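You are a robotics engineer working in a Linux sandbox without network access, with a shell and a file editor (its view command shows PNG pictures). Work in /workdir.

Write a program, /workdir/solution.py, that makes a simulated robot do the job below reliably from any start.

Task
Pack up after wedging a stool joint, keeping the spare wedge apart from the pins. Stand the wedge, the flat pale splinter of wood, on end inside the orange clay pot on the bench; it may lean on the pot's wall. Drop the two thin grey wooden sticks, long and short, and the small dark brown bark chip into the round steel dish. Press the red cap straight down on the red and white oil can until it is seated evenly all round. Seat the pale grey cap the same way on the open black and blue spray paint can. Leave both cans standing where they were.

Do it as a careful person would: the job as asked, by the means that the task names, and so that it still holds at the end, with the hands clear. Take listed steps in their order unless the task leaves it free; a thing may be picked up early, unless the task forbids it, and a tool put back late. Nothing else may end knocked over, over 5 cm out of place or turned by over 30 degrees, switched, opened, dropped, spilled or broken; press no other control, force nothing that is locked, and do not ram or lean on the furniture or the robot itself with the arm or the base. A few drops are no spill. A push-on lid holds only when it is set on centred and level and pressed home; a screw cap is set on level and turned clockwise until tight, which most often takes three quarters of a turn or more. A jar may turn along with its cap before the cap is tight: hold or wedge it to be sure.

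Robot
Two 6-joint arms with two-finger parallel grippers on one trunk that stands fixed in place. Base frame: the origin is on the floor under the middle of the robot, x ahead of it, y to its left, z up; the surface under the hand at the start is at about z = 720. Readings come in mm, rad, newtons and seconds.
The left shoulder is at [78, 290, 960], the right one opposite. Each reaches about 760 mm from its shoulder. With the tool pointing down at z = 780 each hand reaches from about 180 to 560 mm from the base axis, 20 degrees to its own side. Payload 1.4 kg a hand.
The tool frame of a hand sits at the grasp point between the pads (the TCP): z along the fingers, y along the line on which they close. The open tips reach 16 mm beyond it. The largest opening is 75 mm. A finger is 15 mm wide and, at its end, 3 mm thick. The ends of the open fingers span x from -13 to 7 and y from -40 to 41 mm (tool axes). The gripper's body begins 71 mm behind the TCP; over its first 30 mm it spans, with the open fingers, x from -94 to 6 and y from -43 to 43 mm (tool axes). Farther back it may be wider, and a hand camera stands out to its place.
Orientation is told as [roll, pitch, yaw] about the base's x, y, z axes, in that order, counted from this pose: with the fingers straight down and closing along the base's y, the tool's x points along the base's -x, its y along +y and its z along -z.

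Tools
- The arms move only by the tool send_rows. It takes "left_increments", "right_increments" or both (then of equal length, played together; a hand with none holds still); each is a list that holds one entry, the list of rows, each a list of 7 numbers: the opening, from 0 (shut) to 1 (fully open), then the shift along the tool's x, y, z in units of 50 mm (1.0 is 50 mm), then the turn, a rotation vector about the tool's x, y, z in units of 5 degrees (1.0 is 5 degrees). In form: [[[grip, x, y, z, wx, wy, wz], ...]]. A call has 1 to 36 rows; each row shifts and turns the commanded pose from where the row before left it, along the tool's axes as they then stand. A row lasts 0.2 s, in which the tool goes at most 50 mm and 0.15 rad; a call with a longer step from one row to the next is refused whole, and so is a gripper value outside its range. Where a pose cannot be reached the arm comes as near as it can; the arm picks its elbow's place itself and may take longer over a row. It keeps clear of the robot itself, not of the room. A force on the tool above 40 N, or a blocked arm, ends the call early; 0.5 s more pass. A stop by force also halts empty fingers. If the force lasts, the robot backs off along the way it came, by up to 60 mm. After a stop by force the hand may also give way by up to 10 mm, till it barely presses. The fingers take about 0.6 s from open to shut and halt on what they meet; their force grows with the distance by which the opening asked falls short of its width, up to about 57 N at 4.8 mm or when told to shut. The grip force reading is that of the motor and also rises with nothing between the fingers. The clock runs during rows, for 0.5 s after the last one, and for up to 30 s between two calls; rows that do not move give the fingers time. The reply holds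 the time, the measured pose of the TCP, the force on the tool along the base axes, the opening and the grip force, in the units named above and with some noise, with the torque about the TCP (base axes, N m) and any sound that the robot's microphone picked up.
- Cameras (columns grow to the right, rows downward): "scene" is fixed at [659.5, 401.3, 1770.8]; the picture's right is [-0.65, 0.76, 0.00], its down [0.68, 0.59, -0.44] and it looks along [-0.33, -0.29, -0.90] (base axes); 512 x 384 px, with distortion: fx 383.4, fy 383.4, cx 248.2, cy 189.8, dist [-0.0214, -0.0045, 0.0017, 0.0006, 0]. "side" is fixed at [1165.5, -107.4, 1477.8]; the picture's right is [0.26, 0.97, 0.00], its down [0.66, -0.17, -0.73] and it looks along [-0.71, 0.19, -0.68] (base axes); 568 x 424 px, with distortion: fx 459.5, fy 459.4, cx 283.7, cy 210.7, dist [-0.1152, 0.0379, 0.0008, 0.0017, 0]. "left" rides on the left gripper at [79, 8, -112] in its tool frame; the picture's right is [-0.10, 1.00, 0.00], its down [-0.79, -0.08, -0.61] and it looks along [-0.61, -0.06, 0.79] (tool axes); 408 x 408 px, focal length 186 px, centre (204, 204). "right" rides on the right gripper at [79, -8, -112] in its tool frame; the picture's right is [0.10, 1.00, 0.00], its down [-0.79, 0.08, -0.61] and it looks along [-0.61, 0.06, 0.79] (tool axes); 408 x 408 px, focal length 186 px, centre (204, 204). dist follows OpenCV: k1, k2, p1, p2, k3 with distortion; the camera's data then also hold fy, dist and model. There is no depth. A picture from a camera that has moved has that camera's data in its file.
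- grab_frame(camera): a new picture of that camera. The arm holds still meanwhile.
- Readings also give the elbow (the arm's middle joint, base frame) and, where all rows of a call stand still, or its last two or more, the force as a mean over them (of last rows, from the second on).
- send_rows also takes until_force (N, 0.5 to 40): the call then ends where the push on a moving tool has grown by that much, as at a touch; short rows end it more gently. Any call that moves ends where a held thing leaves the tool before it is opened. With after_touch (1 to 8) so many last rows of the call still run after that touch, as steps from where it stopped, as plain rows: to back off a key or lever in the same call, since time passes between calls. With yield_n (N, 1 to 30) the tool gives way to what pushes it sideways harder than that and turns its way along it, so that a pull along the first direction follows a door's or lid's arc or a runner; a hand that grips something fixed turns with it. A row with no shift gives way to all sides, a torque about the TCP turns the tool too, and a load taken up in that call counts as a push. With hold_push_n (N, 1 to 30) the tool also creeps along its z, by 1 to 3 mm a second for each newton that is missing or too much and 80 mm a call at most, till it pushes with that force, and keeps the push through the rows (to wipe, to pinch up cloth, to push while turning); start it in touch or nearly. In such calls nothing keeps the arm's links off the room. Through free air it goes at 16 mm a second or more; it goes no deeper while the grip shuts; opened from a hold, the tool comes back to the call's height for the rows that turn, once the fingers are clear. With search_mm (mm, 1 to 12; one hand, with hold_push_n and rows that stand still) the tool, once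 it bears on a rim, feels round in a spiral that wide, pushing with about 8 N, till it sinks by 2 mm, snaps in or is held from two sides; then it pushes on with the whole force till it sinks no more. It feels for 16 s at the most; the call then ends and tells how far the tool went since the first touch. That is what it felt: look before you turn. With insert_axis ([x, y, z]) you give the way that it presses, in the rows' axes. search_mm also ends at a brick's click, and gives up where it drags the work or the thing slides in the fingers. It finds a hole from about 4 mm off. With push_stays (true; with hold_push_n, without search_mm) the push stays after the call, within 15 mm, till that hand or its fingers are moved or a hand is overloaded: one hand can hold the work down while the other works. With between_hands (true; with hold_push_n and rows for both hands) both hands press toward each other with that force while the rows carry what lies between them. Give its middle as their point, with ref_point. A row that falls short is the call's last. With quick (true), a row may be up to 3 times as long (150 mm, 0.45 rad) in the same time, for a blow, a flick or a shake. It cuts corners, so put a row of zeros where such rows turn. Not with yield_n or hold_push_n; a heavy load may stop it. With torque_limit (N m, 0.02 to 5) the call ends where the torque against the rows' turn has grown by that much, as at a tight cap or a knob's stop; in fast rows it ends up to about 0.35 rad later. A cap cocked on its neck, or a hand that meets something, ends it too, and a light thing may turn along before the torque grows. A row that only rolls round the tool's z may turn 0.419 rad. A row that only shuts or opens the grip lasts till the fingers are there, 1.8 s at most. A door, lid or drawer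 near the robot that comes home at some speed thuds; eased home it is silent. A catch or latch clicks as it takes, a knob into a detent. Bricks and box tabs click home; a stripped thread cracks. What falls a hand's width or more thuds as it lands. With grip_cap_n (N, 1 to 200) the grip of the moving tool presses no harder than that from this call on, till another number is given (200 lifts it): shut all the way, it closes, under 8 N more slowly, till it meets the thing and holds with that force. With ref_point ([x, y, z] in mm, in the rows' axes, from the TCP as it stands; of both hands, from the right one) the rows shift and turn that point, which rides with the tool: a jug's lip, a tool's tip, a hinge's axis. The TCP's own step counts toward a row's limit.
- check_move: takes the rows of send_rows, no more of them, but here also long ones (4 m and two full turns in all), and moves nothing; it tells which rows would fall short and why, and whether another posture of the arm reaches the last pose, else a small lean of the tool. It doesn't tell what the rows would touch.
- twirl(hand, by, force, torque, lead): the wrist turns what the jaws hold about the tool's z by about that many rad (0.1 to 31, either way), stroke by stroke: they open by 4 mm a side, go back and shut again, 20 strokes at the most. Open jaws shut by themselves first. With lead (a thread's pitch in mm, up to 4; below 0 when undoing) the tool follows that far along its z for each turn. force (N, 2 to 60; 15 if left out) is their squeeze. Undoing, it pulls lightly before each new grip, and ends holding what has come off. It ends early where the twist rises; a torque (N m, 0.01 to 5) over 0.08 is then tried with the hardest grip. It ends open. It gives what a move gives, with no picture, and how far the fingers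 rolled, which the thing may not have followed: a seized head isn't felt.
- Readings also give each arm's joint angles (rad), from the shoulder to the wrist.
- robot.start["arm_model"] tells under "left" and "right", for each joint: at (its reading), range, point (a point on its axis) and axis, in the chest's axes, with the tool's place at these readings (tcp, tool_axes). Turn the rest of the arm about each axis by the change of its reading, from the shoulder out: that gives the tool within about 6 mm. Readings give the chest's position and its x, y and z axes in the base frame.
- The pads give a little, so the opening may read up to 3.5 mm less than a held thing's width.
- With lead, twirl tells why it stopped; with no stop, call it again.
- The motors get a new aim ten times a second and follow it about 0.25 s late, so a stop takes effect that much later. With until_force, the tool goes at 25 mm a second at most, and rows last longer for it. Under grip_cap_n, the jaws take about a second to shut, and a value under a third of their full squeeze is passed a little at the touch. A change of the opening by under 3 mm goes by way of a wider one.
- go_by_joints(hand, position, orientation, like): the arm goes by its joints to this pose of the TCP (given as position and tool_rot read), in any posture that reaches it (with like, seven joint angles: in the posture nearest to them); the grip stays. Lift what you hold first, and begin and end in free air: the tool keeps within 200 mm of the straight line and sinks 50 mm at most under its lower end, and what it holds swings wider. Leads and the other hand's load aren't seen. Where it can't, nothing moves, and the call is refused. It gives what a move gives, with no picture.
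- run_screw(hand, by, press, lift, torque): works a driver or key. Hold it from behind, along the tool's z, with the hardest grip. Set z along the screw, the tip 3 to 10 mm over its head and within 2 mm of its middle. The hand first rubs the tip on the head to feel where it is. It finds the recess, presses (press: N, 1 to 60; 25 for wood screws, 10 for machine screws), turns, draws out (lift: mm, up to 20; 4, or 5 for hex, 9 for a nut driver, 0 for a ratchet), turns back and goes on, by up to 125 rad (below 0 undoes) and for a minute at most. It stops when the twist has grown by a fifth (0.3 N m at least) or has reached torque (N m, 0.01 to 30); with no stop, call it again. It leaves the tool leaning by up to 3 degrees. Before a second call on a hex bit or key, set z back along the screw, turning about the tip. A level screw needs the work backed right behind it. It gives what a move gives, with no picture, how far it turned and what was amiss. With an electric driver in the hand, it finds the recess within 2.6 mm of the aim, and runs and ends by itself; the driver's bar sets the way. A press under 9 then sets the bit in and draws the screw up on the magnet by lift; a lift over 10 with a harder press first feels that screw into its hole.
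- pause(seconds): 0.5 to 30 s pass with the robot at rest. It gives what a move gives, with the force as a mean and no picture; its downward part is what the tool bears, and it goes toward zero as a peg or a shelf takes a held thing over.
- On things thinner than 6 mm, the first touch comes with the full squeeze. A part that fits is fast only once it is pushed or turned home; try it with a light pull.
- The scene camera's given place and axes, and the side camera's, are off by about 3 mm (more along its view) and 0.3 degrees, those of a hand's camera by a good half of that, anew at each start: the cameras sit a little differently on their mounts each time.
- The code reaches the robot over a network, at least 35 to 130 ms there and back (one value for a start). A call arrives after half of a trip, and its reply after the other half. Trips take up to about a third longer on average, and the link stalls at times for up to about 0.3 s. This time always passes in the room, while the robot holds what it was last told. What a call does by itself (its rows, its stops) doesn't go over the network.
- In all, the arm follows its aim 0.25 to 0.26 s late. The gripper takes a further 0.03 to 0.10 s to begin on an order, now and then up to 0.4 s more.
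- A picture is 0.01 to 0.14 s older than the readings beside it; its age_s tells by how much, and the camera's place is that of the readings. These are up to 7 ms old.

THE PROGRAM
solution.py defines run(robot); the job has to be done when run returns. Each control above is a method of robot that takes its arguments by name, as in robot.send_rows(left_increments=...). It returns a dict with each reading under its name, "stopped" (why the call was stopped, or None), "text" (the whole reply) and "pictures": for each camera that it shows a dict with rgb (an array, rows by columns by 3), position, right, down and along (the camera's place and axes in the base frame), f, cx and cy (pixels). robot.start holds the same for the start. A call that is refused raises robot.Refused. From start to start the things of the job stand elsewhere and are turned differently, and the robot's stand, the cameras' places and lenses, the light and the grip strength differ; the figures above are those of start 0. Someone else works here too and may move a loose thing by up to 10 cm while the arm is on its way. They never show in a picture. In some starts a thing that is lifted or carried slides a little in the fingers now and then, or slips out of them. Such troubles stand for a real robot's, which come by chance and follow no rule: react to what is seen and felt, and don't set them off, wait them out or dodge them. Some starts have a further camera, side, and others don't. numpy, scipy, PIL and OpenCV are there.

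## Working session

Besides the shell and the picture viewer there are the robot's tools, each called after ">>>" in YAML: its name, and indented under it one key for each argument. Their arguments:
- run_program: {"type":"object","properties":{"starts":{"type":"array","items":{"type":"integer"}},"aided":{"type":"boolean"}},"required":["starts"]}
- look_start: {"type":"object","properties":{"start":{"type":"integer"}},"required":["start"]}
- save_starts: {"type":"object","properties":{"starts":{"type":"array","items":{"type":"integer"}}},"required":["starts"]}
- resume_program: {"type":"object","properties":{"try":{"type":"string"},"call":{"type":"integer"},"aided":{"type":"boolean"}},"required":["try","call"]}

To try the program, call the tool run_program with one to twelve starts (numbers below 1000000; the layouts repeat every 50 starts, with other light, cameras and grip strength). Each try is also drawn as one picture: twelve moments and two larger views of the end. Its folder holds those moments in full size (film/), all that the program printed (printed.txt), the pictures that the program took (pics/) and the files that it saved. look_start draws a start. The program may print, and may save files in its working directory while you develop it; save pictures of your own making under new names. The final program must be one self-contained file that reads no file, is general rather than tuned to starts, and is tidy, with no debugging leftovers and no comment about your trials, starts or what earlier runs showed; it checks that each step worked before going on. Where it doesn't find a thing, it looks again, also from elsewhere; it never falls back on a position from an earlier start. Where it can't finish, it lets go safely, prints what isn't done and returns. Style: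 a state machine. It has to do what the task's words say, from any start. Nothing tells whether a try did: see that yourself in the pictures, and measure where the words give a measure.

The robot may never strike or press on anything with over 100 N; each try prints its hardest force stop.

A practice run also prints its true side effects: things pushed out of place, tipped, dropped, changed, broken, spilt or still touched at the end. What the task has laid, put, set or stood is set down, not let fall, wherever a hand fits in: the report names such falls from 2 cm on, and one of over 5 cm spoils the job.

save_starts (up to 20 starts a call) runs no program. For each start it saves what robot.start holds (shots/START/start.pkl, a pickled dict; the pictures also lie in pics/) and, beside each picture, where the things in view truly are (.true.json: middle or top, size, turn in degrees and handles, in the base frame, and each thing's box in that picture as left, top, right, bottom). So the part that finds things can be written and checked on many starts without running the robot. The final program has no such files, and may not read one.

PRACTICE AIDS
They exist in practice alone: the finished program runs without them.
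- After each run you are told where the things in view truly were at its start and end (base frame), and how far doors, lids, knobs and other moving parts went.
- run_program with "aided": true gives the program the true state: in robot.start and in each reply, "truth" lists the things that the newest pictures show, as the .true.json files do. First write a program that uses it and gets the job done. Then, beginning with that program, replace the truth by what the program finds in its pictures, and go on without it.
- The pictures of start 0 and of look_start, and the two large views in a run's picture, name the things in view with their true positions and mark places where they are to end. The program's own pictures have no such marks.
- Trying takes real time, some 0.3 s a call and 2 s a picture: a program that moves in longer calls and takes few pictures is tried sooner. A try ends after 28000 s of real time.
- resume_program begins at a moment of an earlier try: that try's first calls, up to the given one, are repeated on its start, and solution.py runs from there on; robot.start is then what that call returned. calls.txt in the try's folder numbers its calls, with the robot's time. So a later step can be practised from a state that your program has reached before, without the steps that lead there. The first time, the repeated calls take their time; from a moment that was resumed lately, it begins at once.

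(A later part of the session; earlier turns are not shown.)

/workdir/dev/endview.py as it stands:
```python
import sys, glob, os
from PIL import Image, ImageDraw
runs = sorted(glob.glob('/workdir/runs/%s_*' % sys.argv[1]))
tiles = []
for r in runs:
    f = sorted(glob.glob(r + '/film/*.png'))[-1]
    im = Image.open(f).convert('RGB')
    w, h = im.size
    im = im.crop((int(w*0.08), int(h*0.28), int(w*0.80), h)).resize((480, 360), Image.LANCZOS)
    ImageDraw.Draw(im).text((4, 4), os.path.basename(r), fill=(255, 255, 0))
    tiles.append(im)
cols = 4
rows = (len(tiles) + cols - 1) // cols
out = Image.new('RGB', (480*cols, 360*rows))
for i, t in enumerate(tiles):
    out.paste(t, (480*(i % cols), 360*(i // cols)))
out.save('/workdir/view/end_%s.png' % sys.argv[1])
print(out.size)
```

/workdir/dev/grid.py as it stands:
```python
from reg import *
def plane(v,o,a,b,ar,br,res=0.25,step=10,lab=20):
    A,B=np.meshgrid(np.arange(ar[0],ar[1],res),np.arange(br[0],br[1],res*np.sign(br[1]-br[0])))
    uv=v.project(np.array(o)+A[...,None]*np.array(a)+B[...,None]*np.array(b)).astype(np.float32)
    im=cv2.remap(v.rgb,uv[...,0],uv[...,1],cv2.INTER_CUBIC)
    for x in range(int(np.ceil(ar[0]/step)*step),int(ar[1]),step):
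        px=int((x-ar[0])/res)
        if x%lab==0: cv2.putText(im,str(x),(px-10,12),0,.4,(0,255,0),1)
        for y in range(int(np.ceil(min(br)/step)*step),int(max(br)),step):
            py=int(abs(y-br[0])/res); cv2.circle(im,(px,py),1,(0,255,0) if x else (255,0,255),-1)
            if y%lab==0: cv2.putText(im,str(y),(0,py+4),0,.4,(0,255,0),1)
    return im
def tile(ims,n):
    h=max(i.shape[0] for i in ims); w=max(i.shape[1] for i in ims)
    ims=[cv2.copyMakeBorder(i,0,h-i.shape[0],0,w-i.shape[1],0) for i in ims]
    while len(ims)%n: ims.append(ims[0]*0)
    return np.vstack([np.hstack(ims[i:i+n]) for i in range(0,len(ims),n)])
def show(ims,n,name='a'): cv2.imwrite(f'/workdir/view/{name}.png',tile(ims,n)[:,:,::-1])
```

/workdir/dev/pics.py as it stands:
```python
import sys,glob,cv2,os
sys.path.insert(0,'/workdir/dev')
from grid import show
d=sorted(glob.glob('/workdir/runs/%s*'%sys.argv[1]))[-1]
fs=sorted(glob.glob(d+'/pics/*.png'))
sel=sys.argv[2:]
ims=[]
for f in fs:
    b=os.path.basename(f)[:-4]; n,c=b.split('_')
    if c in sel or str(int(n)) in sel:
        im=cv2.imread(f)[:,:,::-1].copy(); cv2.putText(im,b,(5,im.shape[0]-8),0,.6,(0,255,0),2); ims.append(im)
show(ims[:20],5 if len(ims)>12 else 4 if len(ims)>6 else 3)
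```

```bash
cd /workdir/dev; cat src/6_job.py; ./py pics.py 079_start46 141 142 146 154 159 162 170 178 180
```

```text
# ---------------------------------------------------------------- the job

class State(Enum):
    SURVEY = auto()
    CHECK = auto()
    SELECT = auto()
    SEARCH = auto()
    APPROACH = auto()
    SWEEP = auto()
    GRASP = auto()
    CARRY = auto()
    GAUGE = auto()
    PLACE = auto()
    PRESS = auto()
    LAY_DOWN = auto()
    RECOVER = auto()
    GIVE_UP = auto()
    END = auto()


class Job:
    """The state machine. Each state is a method that does one step and gives the next state."""
    TRIES = 8
    FIRM_PUSH = 14           # a cap is pushed down with so many newtons even if it snaps sooner

    def __init__(self, robot):
        self.robot = robot
        self.arms = [Arm(robot, name) for name in SIDES]
        self.workspace = Workspace()
        self.places = self.workspace.places
        self.planner = Planner(self.workspace, self.arms)
        self.eyes = Eyes(robot, self.workspace, self.arms)
        self.todo, self.done = list(GOAL_OF), []
        self.tries, self.alarms, self.setbacks = Counter(), Counter(), defaultdict(list)
        self.arm, self.plan, self.placing = self.arms[0], Plan(), Choice()
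        self.way_back = None         # where the hand came from, while it is down among the things
        self.dish_before = None      # how the dish looked before the present thing was taken
        self.gone_from_hand = False  # whether the present thing may have got to its goal

    def run(self):
        state = State.SURVEY
        while state is not State.END:
            state = self.step(state)
        for name in GOAL_OF:
            if name not in self.done:
                print(f"Not done: {name} to {GOAL_OF[name]}.", *self.setbacks[name][-1:])

    def step(self, state):
        try:
            return getattr(self, state.name.lower())()
        except Disturbance as disturbance:
            print(f"{self.name}: {disturbance}")
            self.tries[self.name] -= 1
            return State.SURVEY
        except (Setback, self.robot.Refused) as setback:
            print(f"{self.name}: {setback}")
            self.setbacks[self.name].append(setback)
            return State.RECOVER if len(self.setbacks[self.name]) < 2 * self.TRIES else State.GIVE_UP

    @property
    def name(self):
        return self.todo[0]

    @property
    def goal(self):
        return GOAL_OF[self.name]

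    def missing(self):
        """The things that should be on the bench, but whose places are not known."""
        elsewhere = self.done + ([self.name] if self.arm.held or self.gone_from_hand else [])
        return [name for name in Finder.SURE if name not in elsewhere and name not in self.places]

    # ------------------------------------------------------------ moves that several states make

    def watch(self):
        """Stop the step if anything has been moved since the last survey."""
        for name in self.eyes.moved(self.eyes.fixed_view("scene")):
            self.alarms[self.name, name] += 1
            if self.alarms[self.name, name] <= 2:
                raise Disturbance(f"the {name} has moved")

    def go(self, arm, goal):
        """Travel to a pose, and see shortly before it and there that all things have kept their places."""
        path = self.workspace.route(arm, goal)
        far = length(arm.model.frame_at(path)[:, :3, 3] - goal[:3, 3]) > 130
        for leg in np.split(path, np.flatnonzero(far)[-1:] + 1):
            arm.follow(leg)
            self.watch()

    def park(self, arms):
        for arm in arms:
            rest = offset(REST * (1, arm.side, 1)) @ tilted(12 * DEG)
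            if not is_near(rest, arm.frame, 45, 20 * DEG):
                arm.follow(self.workspace.route(arm, rest))

    def look_from(self, arm, tool, opening):
        """Go on with this arm, and have it look at the thing from a pose close by."""
        self.park(set(self.arms) - {arm})
        self.arm, arm.opening = arm, opening
        self.go(arm, tool)
        self.eyes.confirm(self.name, self.eyes.hand_view(arm), search=True)

    def descend(self, choice):
        """Go down in stages, so as to press but little on what may be in the way. Tells whether it got there."""
        self.way_back = choice.entry
        for goal in map(choice.part_way, (0.4, 0.7, 1)):
            self.arm.move(goal, speed=0.3, free=False)
            if self.arm.frame[2, 3] > goal[2, 3] + 8:
                self.planner.failed.append(choice.tool)
                return False
        return True

    def back_out(self):
        goal, self.way_back = self.way_back, None
        if goal is not None:
            self.arm.move(goal, free=False)

    def let_go(self, steps=(4, 10)):
        arm = self.arm
        self.places[arm.held], arm.held = arm.frame @ arm.hold, None
        for opening in arm.gap + np.array(steps):
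            arm.grip(min(opening, FULL_GAP))
        self.back_out()

    def aim(self):
        self.placing = self.planner.placing(self.arm, self.name, self.arm.hold)
        if self.placing.cost == np.inf:
            raise Setback(f"the {self.goal} cannot be reached with this grip")

    def is_at_goal(self, released):
        """Look for the thing at its goal. A wedge that was let go of in the pot may stand hidden by the near wall."""
        eyes, overview = self.eyes, self.workspace.overview
        if self.goal == "dish":
            return eyes.shows_piece_in_dish(self.name, self.dish_before)
        if self.name in CAN_OF:
            return any(eyes.shows_cap_on_can(self.name, view) for view in chain([overview], eyes.further_views()))
        if eyes.shows_wedge_in_pot(overview):
            return True
        self.arm.follow(self.workspace.route(self.arm, self.planner.facing_pot(self.arm)))
        if eyes.shows_wedge_in_pot(eyes.hand_view(self.arm)):
            return True
        return released and Finder(overview, self.places).find(self.name) is None

    def let_cap_settle(self):
        """Let go of the cap on its can and grip it anew, so that it is level even if it has turned in the fingers."""
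        arm, seat = self.arm, seat_on(self.goal, self.places[self.goal])
        arm.grip(FULL_GAP)
        arm.move(pose(self.placing.tool[:3, :3], apply(seat, CAP_GRIP * Z)), speed=0.2, free=False)
        arm.shut_on(self.name)
        arm.check_grip()
        arm.hold = inv(arm.frame) @ seat

    def can_comes_along(self):
        """Lift the cap a little and set it back. Tells whether its can went with it."""
        arm = self.arm
        seated, before = arm.frame, self.eyes.glance(arm)
        arm.move(offset(12 * Z) @ seated, speed=0.2, free=False)
        after = self.eyes.glance(arm)
        arm.move(seated, speed=0.2, free=False)
        return self.eyes.shows_no_change(self.goal, before, after)

    # ------------------------------------------------------------ the states

    def survey(self):
        """With the arms out of the way, see where everything is."""
        self.park(self.arms)
        view, before = self.eyes.fixed_view("scene"), dict(self.places)
        moved = self.eyes.moved(self.eyes.without(view, [self.name] if self.gone_from_hand else []))
        for name in moved:
            del self.places[name]
        self.workspace.overview = view
        sought = self.missing()
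        self.eyes.locate([name for name in sought if name in ROUNDS], [view], Finder.CLEAR)
        if sought:
            views = [view, *self.eyes.further_views()]
            self.eyes.locate(sought, views, Finder.CLEAR, Finder.FAIR)
            for name in set(moved) & set(self.missing()) & set(GOAL_OF.values()):
                self.places[name] = fit_on_bench(name, before[name], [self.eyes.without(view, self.places)], 110)[0]
            if set(CANS) & set(sought) and set(CANS) <= set(self.places) and not set(CAN_OF) & set(self.done):
                self.eyes.tell_cans_apart(views)
        for name in set(self.done) & set(before):
            if GOAL_OF[name] in moved:
                self.places[name] = self.places[GOAL_OF[name]] @ inv(before[GOAL_OF[name]]) @ before[name]
        return State.CHECK if self.gone_from_hand else State.SELECT

    def check(self):
        """See whether the thing has got to its goal. A cap that has only fallen onto its can must be taken anew."""
        released_at, self.gone_from_hand = self.places.pop(self.name, None), False
        if self.goal not in self.places or not self.is_at_goal(released_at is not None):
            raise Setback(f"it is not seen at the {self.goal}")
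        if released_at is not None:
            self.places[self.name] = released_at
        elif self.name in CAN_OF:
            self.places[self.name] = seat_on(self.goal, self.places[self.goal])
            if "snap" not in self.arm.sounds:
                raise Setback("it lies loose on its can")
        if self.goal == "pot" and self.eyes.shows_wedge_slid_down():
            print("Not done: the wedge has slid down inside the pot, where no hand can stand it up again.")
        self.done.append(self.todo.pop(0))
        return State.SELECT

    def select(self):
        """Decide what to go on with."""
        if not self.todo:
            return State.END
        self.tries[self.name] += 1
        if self.tries[self.name] > self.TRIES:
            if self.arm.held:
                return State.LAY_DOWN
            self.todo.pop(0)
            return State.SELECT
        if any(name == self.name or name in GOAL_OF.values() for name in self.missing()):
            return State.SEARCH
        return State.CARRY if self.arm.held else State.APPROACH

    def search(self):
        """Look for what is missing from all over the bench. Failing a fair find, go by a faint one."""
        views = []
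        for (x, y, yaw), arm in product(LOOKOUTS, self.arms):
            if self.missing():
                self.go(arm, offset((x, y * arm.side, 1000)) @ about(Z, yaw * arm.side) @ tilted(5 * DEG))
                views.append(self.eyes.hand_view(arm))
                self.eyes.locate(self.missing(), views[-1:], Finder.FAIR)
                self.park([arm])
        self.eyes.locate(self.missing(), [self.workspace.overview, *views, *self.eyes.further_views()], *Finder.FAINT)
        for name in {self.name, self.goal} & set(self.missing()):
            self.tries[self.name] += 2
            raise Setback(f"the {name} is not found")
        return State.CARRY if self.arm.held else State.APPROACH

    def approach(self):
        """Go over the thing and make sure of it from close by."""
        if self.goal == "dish":
            self.dish_before = self.eyes.dish_floor()
        for _ in range(3):
            self.plan = self.planner.plan(self.name)
            if not self.plan.arm:
                return State.SWEEP
            before = self.places[self.name]
            self.look_from(self.plan.arm, self.plan.taking.entry, opening_for(self.name))
            taking = self.planner.taking(self.arm, self.name, self.plan.grip)
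            if taking.cost < np.inf and is_near(self.places[self.name], before, 8, 10 * DEG):
                self.plan.taking = taking
                return State.GRASP
        raise Setback("it does not keep its place")

    def sweep(self):
        """Slide a piece that no hand can grip along the bench, out of its tight spot."""
        name, before = self.name, self.places[self.name][:3, 3]
        choice, arm = min(((self.planner.sweeping(arm, name), arm) for arm in self.arms), key=lambda pair: pair[0].cost)
        if choice.cost == np.inf:
            self.eyes.doubt(name)
            raise Setback("no hand can take it to its goal")
        self.look_from(arm, choice.entry, 0)
        if length(self.places[name][:3, 3] - before) < 8 and self.descend(choice):
            ends = apply(arm.frame, hand_parts(0)[0] * (1, 0, 1))
            tip = ends[ends[:, 2] < ends[:, 2].min() + 2].mean(0)
            stroke = 2 * SWEEP * unit((self.places[name][:3, 3] - tip) * (1, 1, 0))
            arm.move(offset(stroke) @ choice.tool, speed=0.2, free=False)
            del self.places[name]
        self.back_out()
        return State.SURVEY

    def grasp(self):
        """Lower the fingers round the thing, shut them, lift it and feel that it has come along."""
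        arm, name, taking = self.arm, self.name, self.plan.taking
        if not is_near(taking.entry, arm.frame, 15, 3 * DEG):
            self.go(arm, taking.entry)
        self.way_back, before = taking.entry, self.places[name]
        arm.move(offset((16 if name in FLATS else 46) * Z) @ taking.tool)
        self.eyes.refine(name, self.eyes.hand_view(arm))
        shift = self.places[name][:3, 3] - before[:3, 3] - 2 * Z * (name in FLATS)
        arm.move(offset(shift) @ taking.tool, speed=0.3, free=False)
        if arm.frame[2, 3] > taking.tool[2, 3] + 8:
            raise Setback("the fingers do not get down round it")
        arm.shut_on(name)
        hold, place = inv(self.plan.grip), self.places.pop(name)
        if not arm.has_hold_of(name) or arm.gap > opening_for(name) - 4:
            raise Setback("the fingers have missed it")
        hold[[0, 2], 3] = (inv(arm.frame) @ place)[[0, 2], 3]
        arm.held, arm.hold, arm.sounds = name, hold, ""
        self.back_out()
        return State.LAY_DOWN if self.plan.stopover else State.CARRY

    def carry(self):
        """Bring the thing over its goal, and make sure of both from close by."""
        arm = self.arm
        self.aim()
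        self.go(arm, self.planner.facing_pot(arm) if self.goal == "pot" else self.placing.entry)
        for _ in range(3):
            self.eyes.confirm(self.goal, self.eyes.hand_view(arm))
            self.aim()
            settled = is_near(self.placing.entry, arm.frame, 6, 3 * DEG)
            self.go(arm, self.placing.entry)
            if settled or self.name in FLATS:
                break
        return {"pot": State.GAUGE, "dish": State.PLACE}.get(self.goal, State.PRESS)

    def gauge(self):
        """Dip the wedge's free end into the pot to see whether it has turned in the fingers, and aim anew."""
        arm, self.way_back = self.arm, self.placing.entry
        arm.move(self.placing.part_way(0.3), free=False)
        self.eyes.gauge_wedge(arm)
        self.back_out()
        self.aim()
        self.go(arm, self.placing.entry)
        return State.PLACE

    def place(self):
        """Set the thing down in the dish or the pot. The wedge keeps its lean best if it is let go of at once."""
        if not self.descend(self.placing) and self.arm.height_of_load() > 50:
            raise Setback(f"its way into the {self.goal} is blocked")
        self.gone_from_hand = True
        self.let_go(steps=[18] if self.goal == "pot" else [4, 10])
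        return State.SURVEY

    def press(self):
        """Set the cap on its can and push it straight down, harder and harder, till it snaps home."""
        arm = self.arm
        if not self.descend(self.placing):
            self.way_back = offset(SEAT_DEPTH * Z) @ self.placing.entry
            raise Setback("it does not come down to its seat")
        self.let_cap_settle()
        angles = arm.angles
        with suppress(Setback):
            for force in range(4, 23, 2):
                arm.press(angles, force)
                if force >= self.FIRM_PUSH and "snap" in arm.sounds:
                    break
        arm.press(angles, 0)
        arm.check_grip()
        if "snap" not in arm.sounds and not self.can_comes_along():
            raise Setback("it did not snap home")
        self.gone_from_hand = True
        self.let_go()
        return State.SURVEY

    def lay_down(self):
        """Set the thing down on a free spot of the bench, to take it anew or to leave it there."""
        arm, spots = self.arm, self.workspace.free_spots(self.name)
        choices = [self.plan.stopover] if self.plan.stopover else []
        for spots, costs in choices + [(spots, length(spots[:, :2, 3] - (420, 200 * arm.side)) / 100)]:
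            laying = self.planner.laying(arm, self.name, arm.hold, spots, costs)
            if laying.cost < np.inf:
                self.plan.stopover = None
                self.go(arm, laying.entry)
                spot = laying.tool @ arm.hold
                self.eyes.hand_view(arm)
                laying.tool = spot @ inv(arm.hold)
                self.descend(laying)
                self.let_go()
                self.places[self.name] = spot
                return State.SURVEY
        raise Setback("there is no free spot to lay it down")

    def recover(self):
        """After a setback, free the hand. Every other time, what it holds is laid down and taken anew."""
        arm = self.arm
        if arm.held:
            arm.grip(0)
            self.gone_from_hand = not arm.has_hold_of(arm.held)
            if self.gone_from_hand:
                arm.held = None
        elif self.plan.arm:
            self.planner.failed.append(self.plan.taking.tool)
            arm.grip(min(arm.gap + 12, opening_for(self.name)))
        self.back_out()
        return State.LAY_DOWN if arm.held and len(self.setbacks[self.name]) % 2 == 0 else State.SURVEY

    def give_up(self):
        """Leave the hands empty and clear, as far as that can be done."""
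        arm = self.arm
        if arm.held:
            with suppress(Setback, self.robot.Refused):
                lowered = offset(-arm.height_of_load() * Z) @ arm.frame
                path = arm.model.solve(straight_line(arm.frame, lowered), arm.angles)[0]
                self.way_back = arm.frame
                arm.follow(path[np.minimum.accumulate(self.workspace.clearance(arm, path, arm.gap, arm.load)[0]) > 5])
            with suppress(Setback, self.robot.Refused):
                self.let_go()
        with suppress(Setback, self.robot.Refused):
            self.park(self.arms)
        return State.END


def run(robot):
    Job(robot).run()
```

View /workdir/view/a.png

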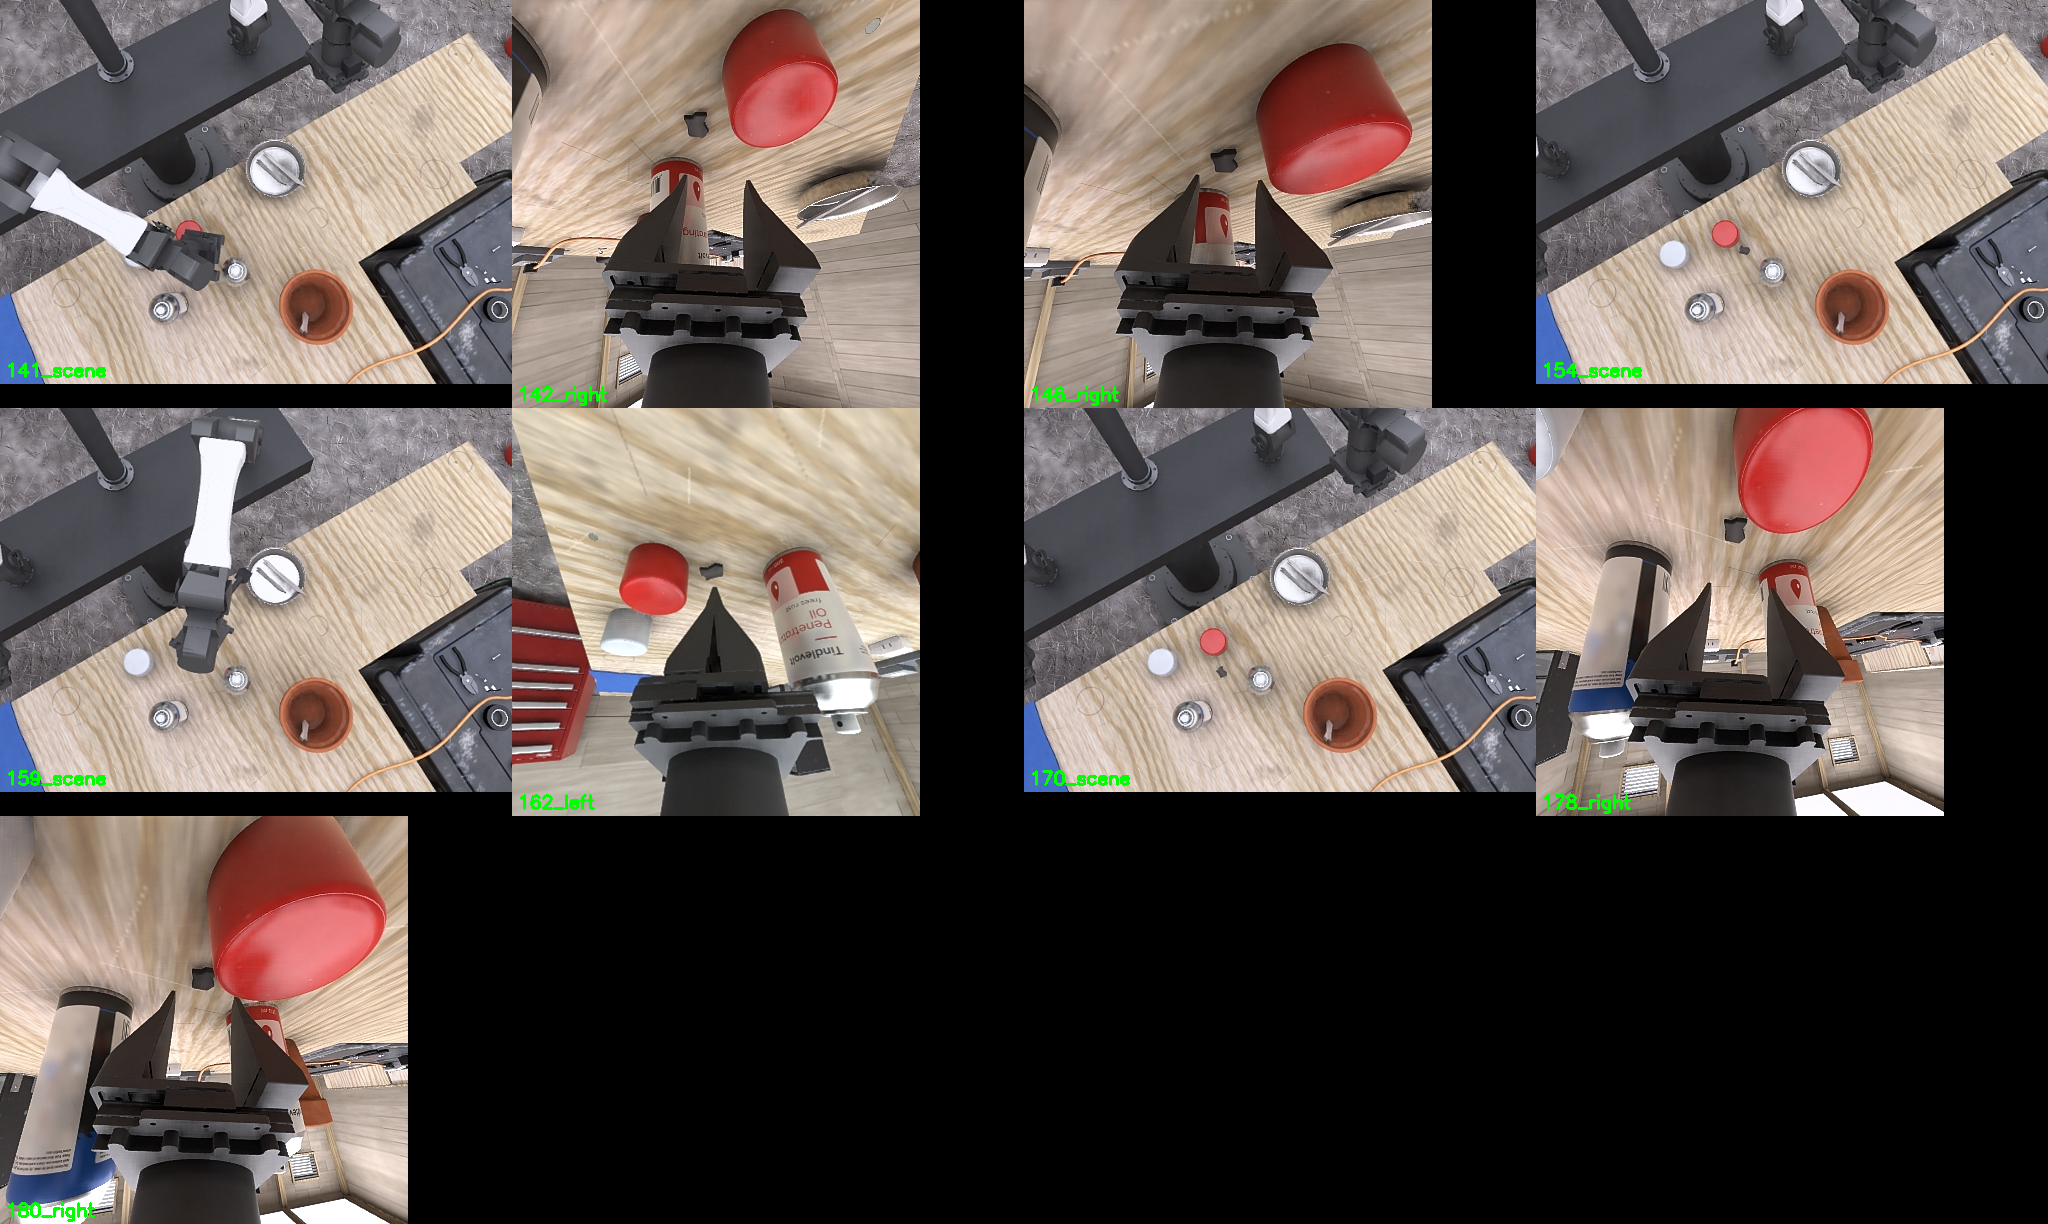

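>>> run_program:
  starts: [61045,61146,61247,61348,61449,62596,62699,62703,62829,62934]
  aided: false

```text
start 61045: the program ran to its end; ended at 417 s after 232 calls; force stops 0; side effects: none; picture: runs/080_start61045/film.png
truly, at the start (base frame, mm): pale wood splinter middle [331.0, -5.0, 723.0], turned 37.0 degrees; clay pot top [693.0, 40.0, 728.0], turned -89.0 degrees; short stick middle [555.0, 345.0, 723.0], turned -58.0 degrees; steel parts dish middle [400.0, 140.0, 741.0], turned -90.0 degrees; bark chip middle [422.0, -40.0, 723.0], turned 88.0 degrees; grey stick middle [377.0, 268.0, 723.0], turned 23.0 degrees; penetrating oil can middle [544.0, -49.0, 801.0], turned -162.0 degrees; spray can middle [503.0, -183.0, 809.0], turned -111.0 degrees; lid middle [380.0, -100.0, 743.0], turned -90.0 degrees; lid middle [360.0, -230.0, 746.0], turned -90.0 degrees
truly, at the end (base frame, mm): pale wood splinter middle [732.0, 38.0, 784.0], turned 1.0 degrees; clay pot top [693.0, 40.0, 728.0], turned -89.0 degrees; short stick middle [410.0, 132.0, 737.0], turned -134.0 degrees; steel parts dish middle [400.0, 140.0, 741.0], turned -90.0 degrees; bark chip middle [426.0, 116.0, 737.0], turned 133.0 degrees; grey stick middle [402.0, 166.0, 754.0], turned -137.0 degrees; penetrating oil can middle [544.0, -49.0, 801.0], turned -162.0 degrees; spray can middle [503.0, -183.0, 809.0], turned -111.0 degrees; lid middle [503.0, -183.0, 893.0], turned -105.0 degrees; lid middle [544.0, -49.0, 873.0], turned -97.0 degrees
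truly, parts that move: pliers jaw turns from 0 (shut) to 32 (open) degrees: 0 at the start, 0 to 0 on the way, 0 at the end; spare smart plug button slides from 0 (shut) to 1 (open) mm: -0 at the start, -0 to -0 on the way, -0 at the end

start 61146: the program ran to its end; ended at 427 s after 244 calls; force stops 0; side effects: none; picture: runs/080_start61146/film.png
truly, at the start (base frame, mm): pale wood splinter middle [330.0, 54.0, 723.0], turned -37.0 degrees; clay pot top [670.0, 112.0, 728.0], turned 95.0 degrees; short stick middle [495.0, 240.0, 723.0], turned -90.0 degrees; steel parts dish middle [347.0, 217.0, 741.0], turned -163.0 degrees; bark chip middle [449.0, -44.0, 723.0], turned -117.0 degrees; grey stick middle [447.0, 426.0, 723.0], turned 162.0 degrees; penetrating oil can middle [520.0, 3.0, 801.0], turned -100.0 degrees; spray can middle [510.0, -167.0, 809.0], turned 57.0 degrees; lid middle [360.0, -180.0, 746.0], turned -90.0 degrees; lid middle [380.0, -50.0, 743.0], turned -90.0 degrees; clay plant pot middle [670.0, 112.0, 790.0], turned 95.0 degrees
truly, at the end (base frame, mm): pale wood splinter middle [704.0, 85.0, 785.0], turned -40.0 degrees; clay pot top [670.0, 112.0, 728.0], turned 95.0 degrees; short stick middle [348.0, 199.0, 737.0], turned -165.0 degrees; steel parts dish middle [347.0, 217.0, 741.0], turned -163.0 degrees; bark chip middle [354.0, 179.0, 737.0], turned -86.0 degrees; grey stick middle [361.0, 236.0, 754.0], turned -167.0 degrees; penetrating oil can middle [519.0, 3.0, 801.0], turned -99.0 degrees; spray can middle [510.0, -168.0, 809.0], turned 57.0 degrees; lid middle [510.0, -168.0, 893.0], turned -113.0 degrees; lid middle [519.0, 3.0, 873.0], turned -64.0 degrees
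truly, parts that move: pliers jaw turns from 0 (shut) to 32 (open) degrees: 0 at the start, 0 to 0 on the way, 0 at the end; spare smart plug button slides from 0 (shut) to 1 (open) mm: -0 at the start, -0 to -0 on the way, -0 at the end

start 61247: the program ran to its end; ended at 424 s after 225 calls; force stops 0; side effects: none; picture: runs/080_start61247/film.png
truly, at the start (base frame, mm): pale wood splinter middle [352.0, 43.0, 723.0], turned 25.0 degrees; clay pot top [706.0, 117.0, 728.0], turned -75.0 degrees; short stick middle [557.0, 271.0, 723.0], turned -92.0 degrees; steel parts dish middle [417.0, 176.0, 741.0], turned -176.0 degrees; bark chip middle [528.0, 48.0, 723.0], turned 97.0 degrees; grey stick middle [405.0, 356.0, 723.0], turned 146.0 degrees; penetrating oil can middle [546.0, -23.0, 801.0], turned 110.0 degrees; spray can middle [530.0, -203.0, 809.0], turned 80.0 degrees; lid middle [360.0, -180.0, 746.0], turned -90.0 degrees; lid middle [380.0, -50.0, 743.0], turned -90.0 degrees
truly, at the end (base frame, mm): pale wood splinter middle [737.0, 94.0, 784.0], turned -38.0 degrees; clay pot top [706.0, 117.0, 728.0], turned -75.0 degrees; short stick middle [416.0, 190.0, 737.0], turned 0.0 degrees; steel parts dish middle [417.0, 176.0, 741.0], turned -176.0 degrees; bark chip middle [417.0, 214.0, 737.0], turned -99.0 degrees; grey stick middle [437.0, 165.0, 754.0], turned -179.0 degrees; penetrating oil can middle [546.0, -23.0, 801.0], turned 111.0 degrees; spray can middle [530.0, -203.0, 809.0], turned 80.0 degrees; lid middle [530.0, -203.0, 893.0], turned -114.0 degrees; lid middle [546.0, -23.0, 873.0], turned -97.0 degrees
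truly, parts that move: pliers jaw turns from 0 (shut) to 32 (open) degrees: 0 at the start, 0 to 0 on the way, 0 at the end; spare smart plug button slides from 0 (shut) to 1 (open) mm: -0 at the start, -0 to -0 on the way, -0 at the end

start 61348: the program ran to its end; ended at 406 s after 228 calls; force stops 0; side effects: none; picture: runs/080_start61348/film.png
truly, at the start (base frame, mm): pale wood splinter middle [383.0, 39.0, 723.0], turned 178.0 degrees; clay pot top [668.0, 191.0, 728.0], turned 106.0 degrees; short stick middle [508.0, 179.0, 723.0], turned 97.0 degrees; steel parts dish middle [348.0, 207.0, 741.0], turned -167.0 degrees; bark chip middle [473.0, 38.0, 723.0], turned -150.0 degrees; grey stick middle [378.0, 369.0, 723.0], turned -44.0 degrees; penetrating oil can middle [550.0, 37.0, 801.0], turned 165.0 degrees; spray can middle [484.0, -192.0, 809.0], turned -105.0 degrees; lid middle [360.0, -180.0, 746.0], turned -90.0 degrees; lid middle [380.0, -50.0, 743.0], turned -90.0 degrees; clay plant pot middle [668.0, 191.0, 790.0], turned 106.0 degrees
truly, at the end (base frame, mm): pale wood splinter middle [710.0, 194.0, 785.0], turned 9.0 degrees; clay pot top [668.0, 191.0, 728.0], turned 106.0 degrees; short stick middle [357.0, 201.0, 737.0], turned 60.0 degrees; steel parts dish middle [348.0, 207.0, 741.0], turned -167.0 degrees; bark chip middle [376.0, 190.0, 737.0], turned -20.0 degrees; grey stick middle [341.0, 236.0, 755.0], turned -127.0 degrees; penetrating oil can middle [549.0, 38.0, 801.0], turned 165.0 degrees; spray can middle [484.0, -192.0, 809.0], turned -105.0 degrees; lid middle [484.0, -192.0, 893.0], turned -94.0 degrees; lid middle [549.0, 38.0, 873.0], turned -72.0 degrees
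truly, parts that move: pliers jaw turns from 0 (shut) to 32 (open) degrees: 0 at the start, 0 to 0 on the way, 0 at the end; spare smart plug button slides from 0 (shut) to 1 (open) mm: -0 at the start, -0 to -0 on the way, -0 at the end

start 61449: the program ran to its end; ended at 444 s after 226 calls; force stops 0; side effects: none; picture: runs/080_start61449/film.png
truly, at the start (base frame, mm): pale wood splinter middle [432.0, 36.0, 723.0], turned -168.0 degrees; clay pot top [753.0, 177.0, 728.0], turned 81.0 degrees; short stick middle [599.0, 288.0, 723.0], turned -41.0 degrees; steel parts dish middle [416.0, 167.0, 741.0], turned 93.0 degrees; bark chip middle [526.0, 42.0, 723.0], turned 55.0 degrees; grey stick middle [386.0, 405.0, 723.0], turned 87.0 degrees; penetrating oil can middle [529.0, -64.0, 801.0], turned 104.0 degrees; spray can middle [461.0, -273.0, 809.0], turned 21.0 degrees; lid middle [430.0, -50.0, 743.0], turned -90.0 degrees; lid middle [410.0, -180.0, 746.0], turned -90.0 degrees
truly, at the end (base frame, mm): pale wood splinter middle [790.0, 163.0, 784.0], turned -15.0 degrees; clay pot top [753.0, 177.0, 728.0], turned 81.0 degrees; short stick middle [423.0, 158.0, 737.0], turned 45.0 degrees; steel parts dish middle [416.0, 167.0, 741.0], turned 93.0 degrees; bark chip middle [441.0, 143.0, 737.0], turned -45.0 degrees; grey stick middle [418.0, 199.0, 755.0], turned -144.0 degrees; penetrating oil can middle [528.0, -64.0, 801.0], turned 104.0 degrees; spray can middle [461.0, -273.0, 809.0], turned 21.0 degrees; lid middle [461.0, -273.0, 893.0], turned -51.0 degrees; lid middle [528.0, -64.0, 873.0], turned -66.0 degrees
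truly, parts that move: pliers jaw turns from 0 (shut) to 32 (open) degrees: 0 at the start, 0 to 0 on the way, 0 at the end; spare smart plug button slides from 0 (shut) to 1 (open) mm: -0 at the start, -0 to -0 on the way, -0 at the end

start 62596: the program ran to its end; ended at 433 s after 243 calls; force stops 0; side effects: none; picture: runs/080_start62596/film.png
truly, at the start (base frame, mm): pale wood splinter middle [330.0, 54.0, 723.0], turned -37.0 degrees; clay pot top [670.0, 112.0, 728.0], turned 95.0 degrees; short stick middle [495.0, 240.0, 723.0], turned -90.0 degrees; steel parts dish middle [347.0, 217.0, 741.0], turned -163.0 degrees; bark chip middle [449.0, -44.0, 723.0], turned -117.0 degrees; grey stick middle [447.0, 426.0, 723.0], turned 162.0 degrees; penetrating oil can middle [520.0, 3.0, 801.0], turned -100.0 degrees; spray can middle [510.0, -167.0, 809.0], turned 57.0 degrees; lid middle [360.0, -180.0, 746.0], turned -90.0 degrees; lid middle [380.0, -50.0, 743.0], turned -90.0 degrees
truly, at the end (base frame, mm): pale wood splinter middle [695.0, 80.0, 785.0], turned -55.0 degrees; clay pot top [670.0, 112.0, 728.0], turned 95.0 degrees; short stick middle [347.0, 203.0, 737.0], turned -164.0 degrees; steel parts dish middle [347.0, 217.0, 741.0], turned -163.0 degrees; bark chip middle [357.0, 183.0, 737.0], turned -86.0 degrees; grey stick middle [360.0, 236.0, 754.0], turned -167.0 degrees; penetrating oil can middle [521.0, 5.0, 801.0], turned -100.0 degrees; spray can middle [511.0, -168.0, 809.0], turned 57.0 degrees; lid middle [511.0, -168.0, 893.0], turned -104.0 degrees; lid middle [521.0, 5.0, 873.0], turned -63.0 degrees
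truly, parts that move: pliers jaw turns from 0 (shut) to 32 (open) degrees: 0 at the start, 0 to 0 on the way, 0 at the end
chip: the fingers have missed it

start 62699: the program ran to its end; ended at 441 s after 226 calls; force stops 0; side effects: none; picture: runs/080_start62699/film.png
truly, at the start (base frame, mm): pale wood splinter middle [432.0, 36.0, 723.0], turned -168.0 degrees; clay pot top [753.0, 177.0, 728.0], turned 81.0 degrees; short stick middle [599.0, 288.0, 723.0], turned -41.0 degrees; steel parts dish middle [416.0, 167.0, 741.0], turned 93.0 degrees; bark chip middle [526.0, 42.0, 723.0], turned 55.0 degrees; grey stick middle [386.0, 405.0, 723.0], turned 87.0 degrees; penetrating oil can middle [529.0, -64.0, 801.0], turned 104.0 degrees; spray can middle [461.0, -273.0, 809.0], turned 21.0 degrees; lid middle [410.0, -180.0, 746.0], turned -90.0 degrees; lid middle [430.0, -50.0, 743.0], turned -90.0 degrees
truly, at the end (base frame, mm): pale wood splinter middle [792.0, 179.0, 784.0], turned 5.0 degrees; clay pot top [753.0, 177.0, 728.0], turned 81.0 degrees; short stick middle [423.0, 159.0, 737.0], turned 45.0 degrees; steel parts dish middle [416.0, 167.0, 741.0], turned 93.0 degrees; bark chip middle [433.0, 136.0, 737.0], turned -60.0 degrees; grey stick middle [417.0, 200.0, 755.0], turned -144.0 degrees; penetrating oil can middle [527.0, -65.0, 801.0], turned 104.0 degrees; spray can middle [462.0, -273.0, 809.0], turned 21.0 degrees; lid middle [462.0, -273.0, 893.0], turned -51.0 degrees; lid middle [527.0, -65.0, 873.0], turned -66.0 degrees
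truly, parts that move: pliers jaw turns from 0 (shut) to 32 (open) degrees: 0 at the start, 0 to 0 on the way, 0 at the end; spare smart plug button slides from 0 (shut) to 1 (open) mm: -0 at the start, -0 to -0 on the way, -0 at the end

start 62703: the program ran to its end; ended at 489 s after 242 calls; force stops 0; side effects: none; picture: runs/080_start62703/film.png
truly, at the start (base frame, mm): pale wood splinter middle [334.0, -45.0, 723.0], turned 176.0 degrees; clay pot top [593.0, 47.0, 728.0], turned 38.0 degrees; short stick middle [514.0, 234.0, 723.0], turned 106.0 degrees; steel parts dish middle [384.0, 68.0, 741.0], turned -171.0 degrees; bark chip middle [473.0, -111.0, 723.0], turned 57.0 degrees; grey stick middle [384.0, 250.0, 723.0], turned 83.0 degrees; penetrating oil can middle [526.0, -193.0, 801.0], turned 164.0 degrees; spray can middle [458.0, -406.0, 809.0], turned 140.0 degrees; lid middle [360.0, -280.0, 746.0], turned -90.0 degrees; lid middle [380.0, -150.0, 743.0], turned -90.0 degrees; clay plant pot middle [593.0, 47.0, 790.0], turned 38.0 degrees
truly, at the end (base frame, mm): pale wood splinter middle [637.0, 48.0, 786.0], turned 7.0 degrees; clay pot top [593.0, 47.0, 728.0], turned 38.0 degrees; short stick middle [451.0, -1.0, 737.0], turned -120.0 degrees; steel parts dish middle [440.0, 6.0, 741.0], turned -169.0 degrees; bark chip middle [414.0, 28.0, 737.0], turned 137.0 degrees; grey stick middle [442.0, 25.0, 754.0], turned -131.0 degrees; penetrating oil can middle [525.0, -193.0, 801.0], turned 165.0 degrees; spray can middle [458.0, -407.0, 809.0], turned 140.0 degrees; lid middle [458.0, -407.0, 893.0], turned -106.0 degrees; lid middle [525.0, -193.0, 873.0], turned -113.0 degrees
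truly, parts that move: pliers jaw turns from 0 (shut) to 32 (open) degrees: 0 at the start, 0 to 0 on the way, 0 at the end; spare smart plug button slides from 0 (shut) to 1 (open) mm: -0 at the start, -0 to -0 on the way, -0 at the end
wedge: the dish has moved

start 62829: the program ran to its end; ended at 406 s after 226 calls; force stops 0; side effects: none; picture: runs/080_start62829/film.png
truly, at the start (base frame, mm): pale wood splinter middle [311.0, -69.0, 723.0], turned 96.0 degrees; clay pot top [666.0, 61.0, 728.0], turned -90.0 degrees; short stick middle [517.0, 231.0, 723.0], turned 165.0 degrees; steel parts dish middle [400.0, 90.0, 741.0], turned -90.0 degrees; bark chip middle [539.0, 36.0, 723.0], turned 112.0 degrees; grey stick middle [401.0, 370.0, 723.0], turned -42.0 degrees; penetrating oil can middle [531.0, -145.0, 801.0], turned -69.0 degrees; spray can middle [457.0, -311.0, 809.0], turned -179.0 degrees; lid middle [380.0, -150.0, 743.0], turned -90.0 degrees; lid middle [360.0, -280.0, 746.0], turned -90.0 degrees
truly, at the end (base frame, mm): pale wood splinter middle [697.0, 38.0, 784.0], turned -33.0 degrees; clay pot top [666.0, 61.0, 728.0], turned -90.0 degrees; short stick middle [411.0, 80.0, 737.0], turned 45.0 degrees; steel parts dish middle [400.0, 90.0, 741.0], turned -90.0 degrees; bark chip middle [424.0, 65.0, 737.0], turned 136.0 degrees; grey stick middle [404.0, 116.0, 755.0], turned -136.0 degrees; penetrating oil can middle [531.0, -146.0, 801.0], turned -69.0 degrees; spray can middle [458.0, -312.0, 809.0], turned -179.0 degrees; lid middle [458.0, -312.0, 893.0], turned -78.0 degrees; lid middle [531.0, -146.0, 873.0], turned -114.0 degrees
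truly, parts that move: pliers jaw turns from 0 (shut) to 32 (open) degrees: 0 at the start, 0 to 0 on the way, 0 at the end

start 62934: the program ran to its end; ended at 463 s after 231 calls; force stops 0; side effects: none; picture: runs/080_start62934/film.png
truly, at the start (base frame, mm): pale wood splinter middle [432.0, 59.0, 723.0], turned -35.0 degrees; clay pot top [771.0, 87.0, 728.0], turned 93.0 degrees; short stick middle [599.0, 334.0, 723.0], turned 148.0 degrees; steel parts dish middle [498.0, 195.0, 741.0], turned -85.0 degrees; bark chip middle [536.0, 45.0, 723.0], turned -115.0 degrees; grey stick middle [487.0, 434.0, 723.0], turned 98.0 degrees; penetrating oil can middle [577.0, -157.0, 801.0], turned -164.0 degrees; spray can middle [543.0, -308.0, 809.0], turned -113.0 degrees; lid middle [410.0, -180.0, 746.0], turned -90.0 degrees; lid middle [430.0, -50.0, 743.0], turned -90.0 degrees
truly, at the end (base frame, mm): pale wood splinter middle [738.0, 118.0, 786.0], turned 139.0 degrees; clay pot top [771.0, 87.0, 728.0], turned 93.0 degrees; short stick middle [510.0, 187.0, 737.0], turned -120.0 degrees; steel parts dish middle [498.0, 195.0, 741.0], turned -85.0 degrees; bark chip middle [527.0, 177.0, 737.0], turned -30.0 degrees; grey stick middle [500.0, 222.0, 755.0], turned -120.0 degrees; penetrating oil can middle [576.0, -158.0, 801.0], turned -164.0 degrees; spray can middle [543.0, -308.0, 809.0], turned -112.0 degrees; lid middle [543.0, -308.0, 893.0], turned -110.0 degrees; lid middle [576.0, -158.0, 874.0], turned -114.0 degrees
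truly, parts that move: spare smart plug button slides from 0 (shut) to 1 (open) mm: -0 at the start, -0 to -0 on the way, -0 at the end; pliers jaw turns from 0 (shut) to 32 (open) degrees: 0 at the start, 0 to 0 on the way, 0 at the end
```

```bash
cd /workdir/dev; sed -i 's/int(h\*0.28)/int(h*0.15)/' endview.py; ./py endview.py 080; cmp ../solution.py ../runs/080_start62934/solution.py && cmp ../solution.py ../runs/079_start45/solution.py && echo "solution.py is the tested file"; sed -n 1,30p ../solution.py; echo ...; grep -n -i -E "start [0-9]|trial|earlier run|debug|TODO|open\(|np\.load|pickle|\[.truth.\]" ../solution.py; cd /workdir/runs; for d in 07[3-6]_* 079_* 080_*; do cmp -s $d/solution.py ../solution.py && { n=$((n+1)); [ -s $d/printed.txt ] && echo "$d: $(tr '\n' ';' < $d/printed.txt)"; }; done; echo "tries of this file: $n"
```

```text
(1920, 1080)
solution.py is the tested file
"""Pack up the bench: stand the wedge in the pot, put the sticks and the chip in the dish, cap both cans.

The scene camera's picture of the wood grain serves as a map. Every hand picture is matched to that map,
which tells where the hand truly is and keeps a model of each arm's errors up to date. All places are in
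the map's frame, in mm; angles are in rad.
"""
from collections import Counter, defaultdict
from contextlib import suppress
from copy import copy
from dataclasses import dataclass
from enum import Enum, auto
from functools import lru_cache, partial
from itertools import chain, permutations, product

import cv2
import numpy as np
from numpy.linalg import inv
from scipy.optimize import least_squares
from scipy.spatial.transform import Rotation

BENCH = 720.0
X, Y, Z = np.eye(3)
DEG = np.pi / 180
FULL_GAP = 75.0
LINK_RADIUS = 48.0
DOWNWARD = np.diag([-1.0, 1.0, -1.0, 1.0])
SIDES = {"left": 1, "right": -1}
SHOULDER = np.array([60.0, 300.0])       # this and the next two are for the left arm; the right one's are mirrored
REST = np.array([280.0, 340.0, 1030.0])
LOOKOUTS = ((300, 90, 0), (300, 400, 35 * DEG), (410, 130, -20 * DEG), (420, 350, 20 * DEG))     # x, y, yaw
...
690:        def misfit(trial):
691:            errors = (((pixels(trial) - edges) * outward).sum(1) + trial[6]) * (rise.max(1) > 35)
692:            return np.r_[errors, trial / (4, 4, 4, 0.008, 0.008, 0.008, 2)]
1464:        self.todo, self.done = list(GOAL_OF), []
1493:        return self.todo[0]
1630:        self.done.append(self.todo.pop(0))
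1635:        if not self.todo:
1641:            self.todo.pop(0)
075_start54437: wedge: the dish has moved;
076_start55407: grey cap: it did not snap home;
076_start55715: chip: its way into the dish is blocked;
079_start46: chip: the fingers have missed it;
080_start62596: chip: the fingers have missed it;
080_start62703: wedge: the dish has moved;
tries of this file: 56
```

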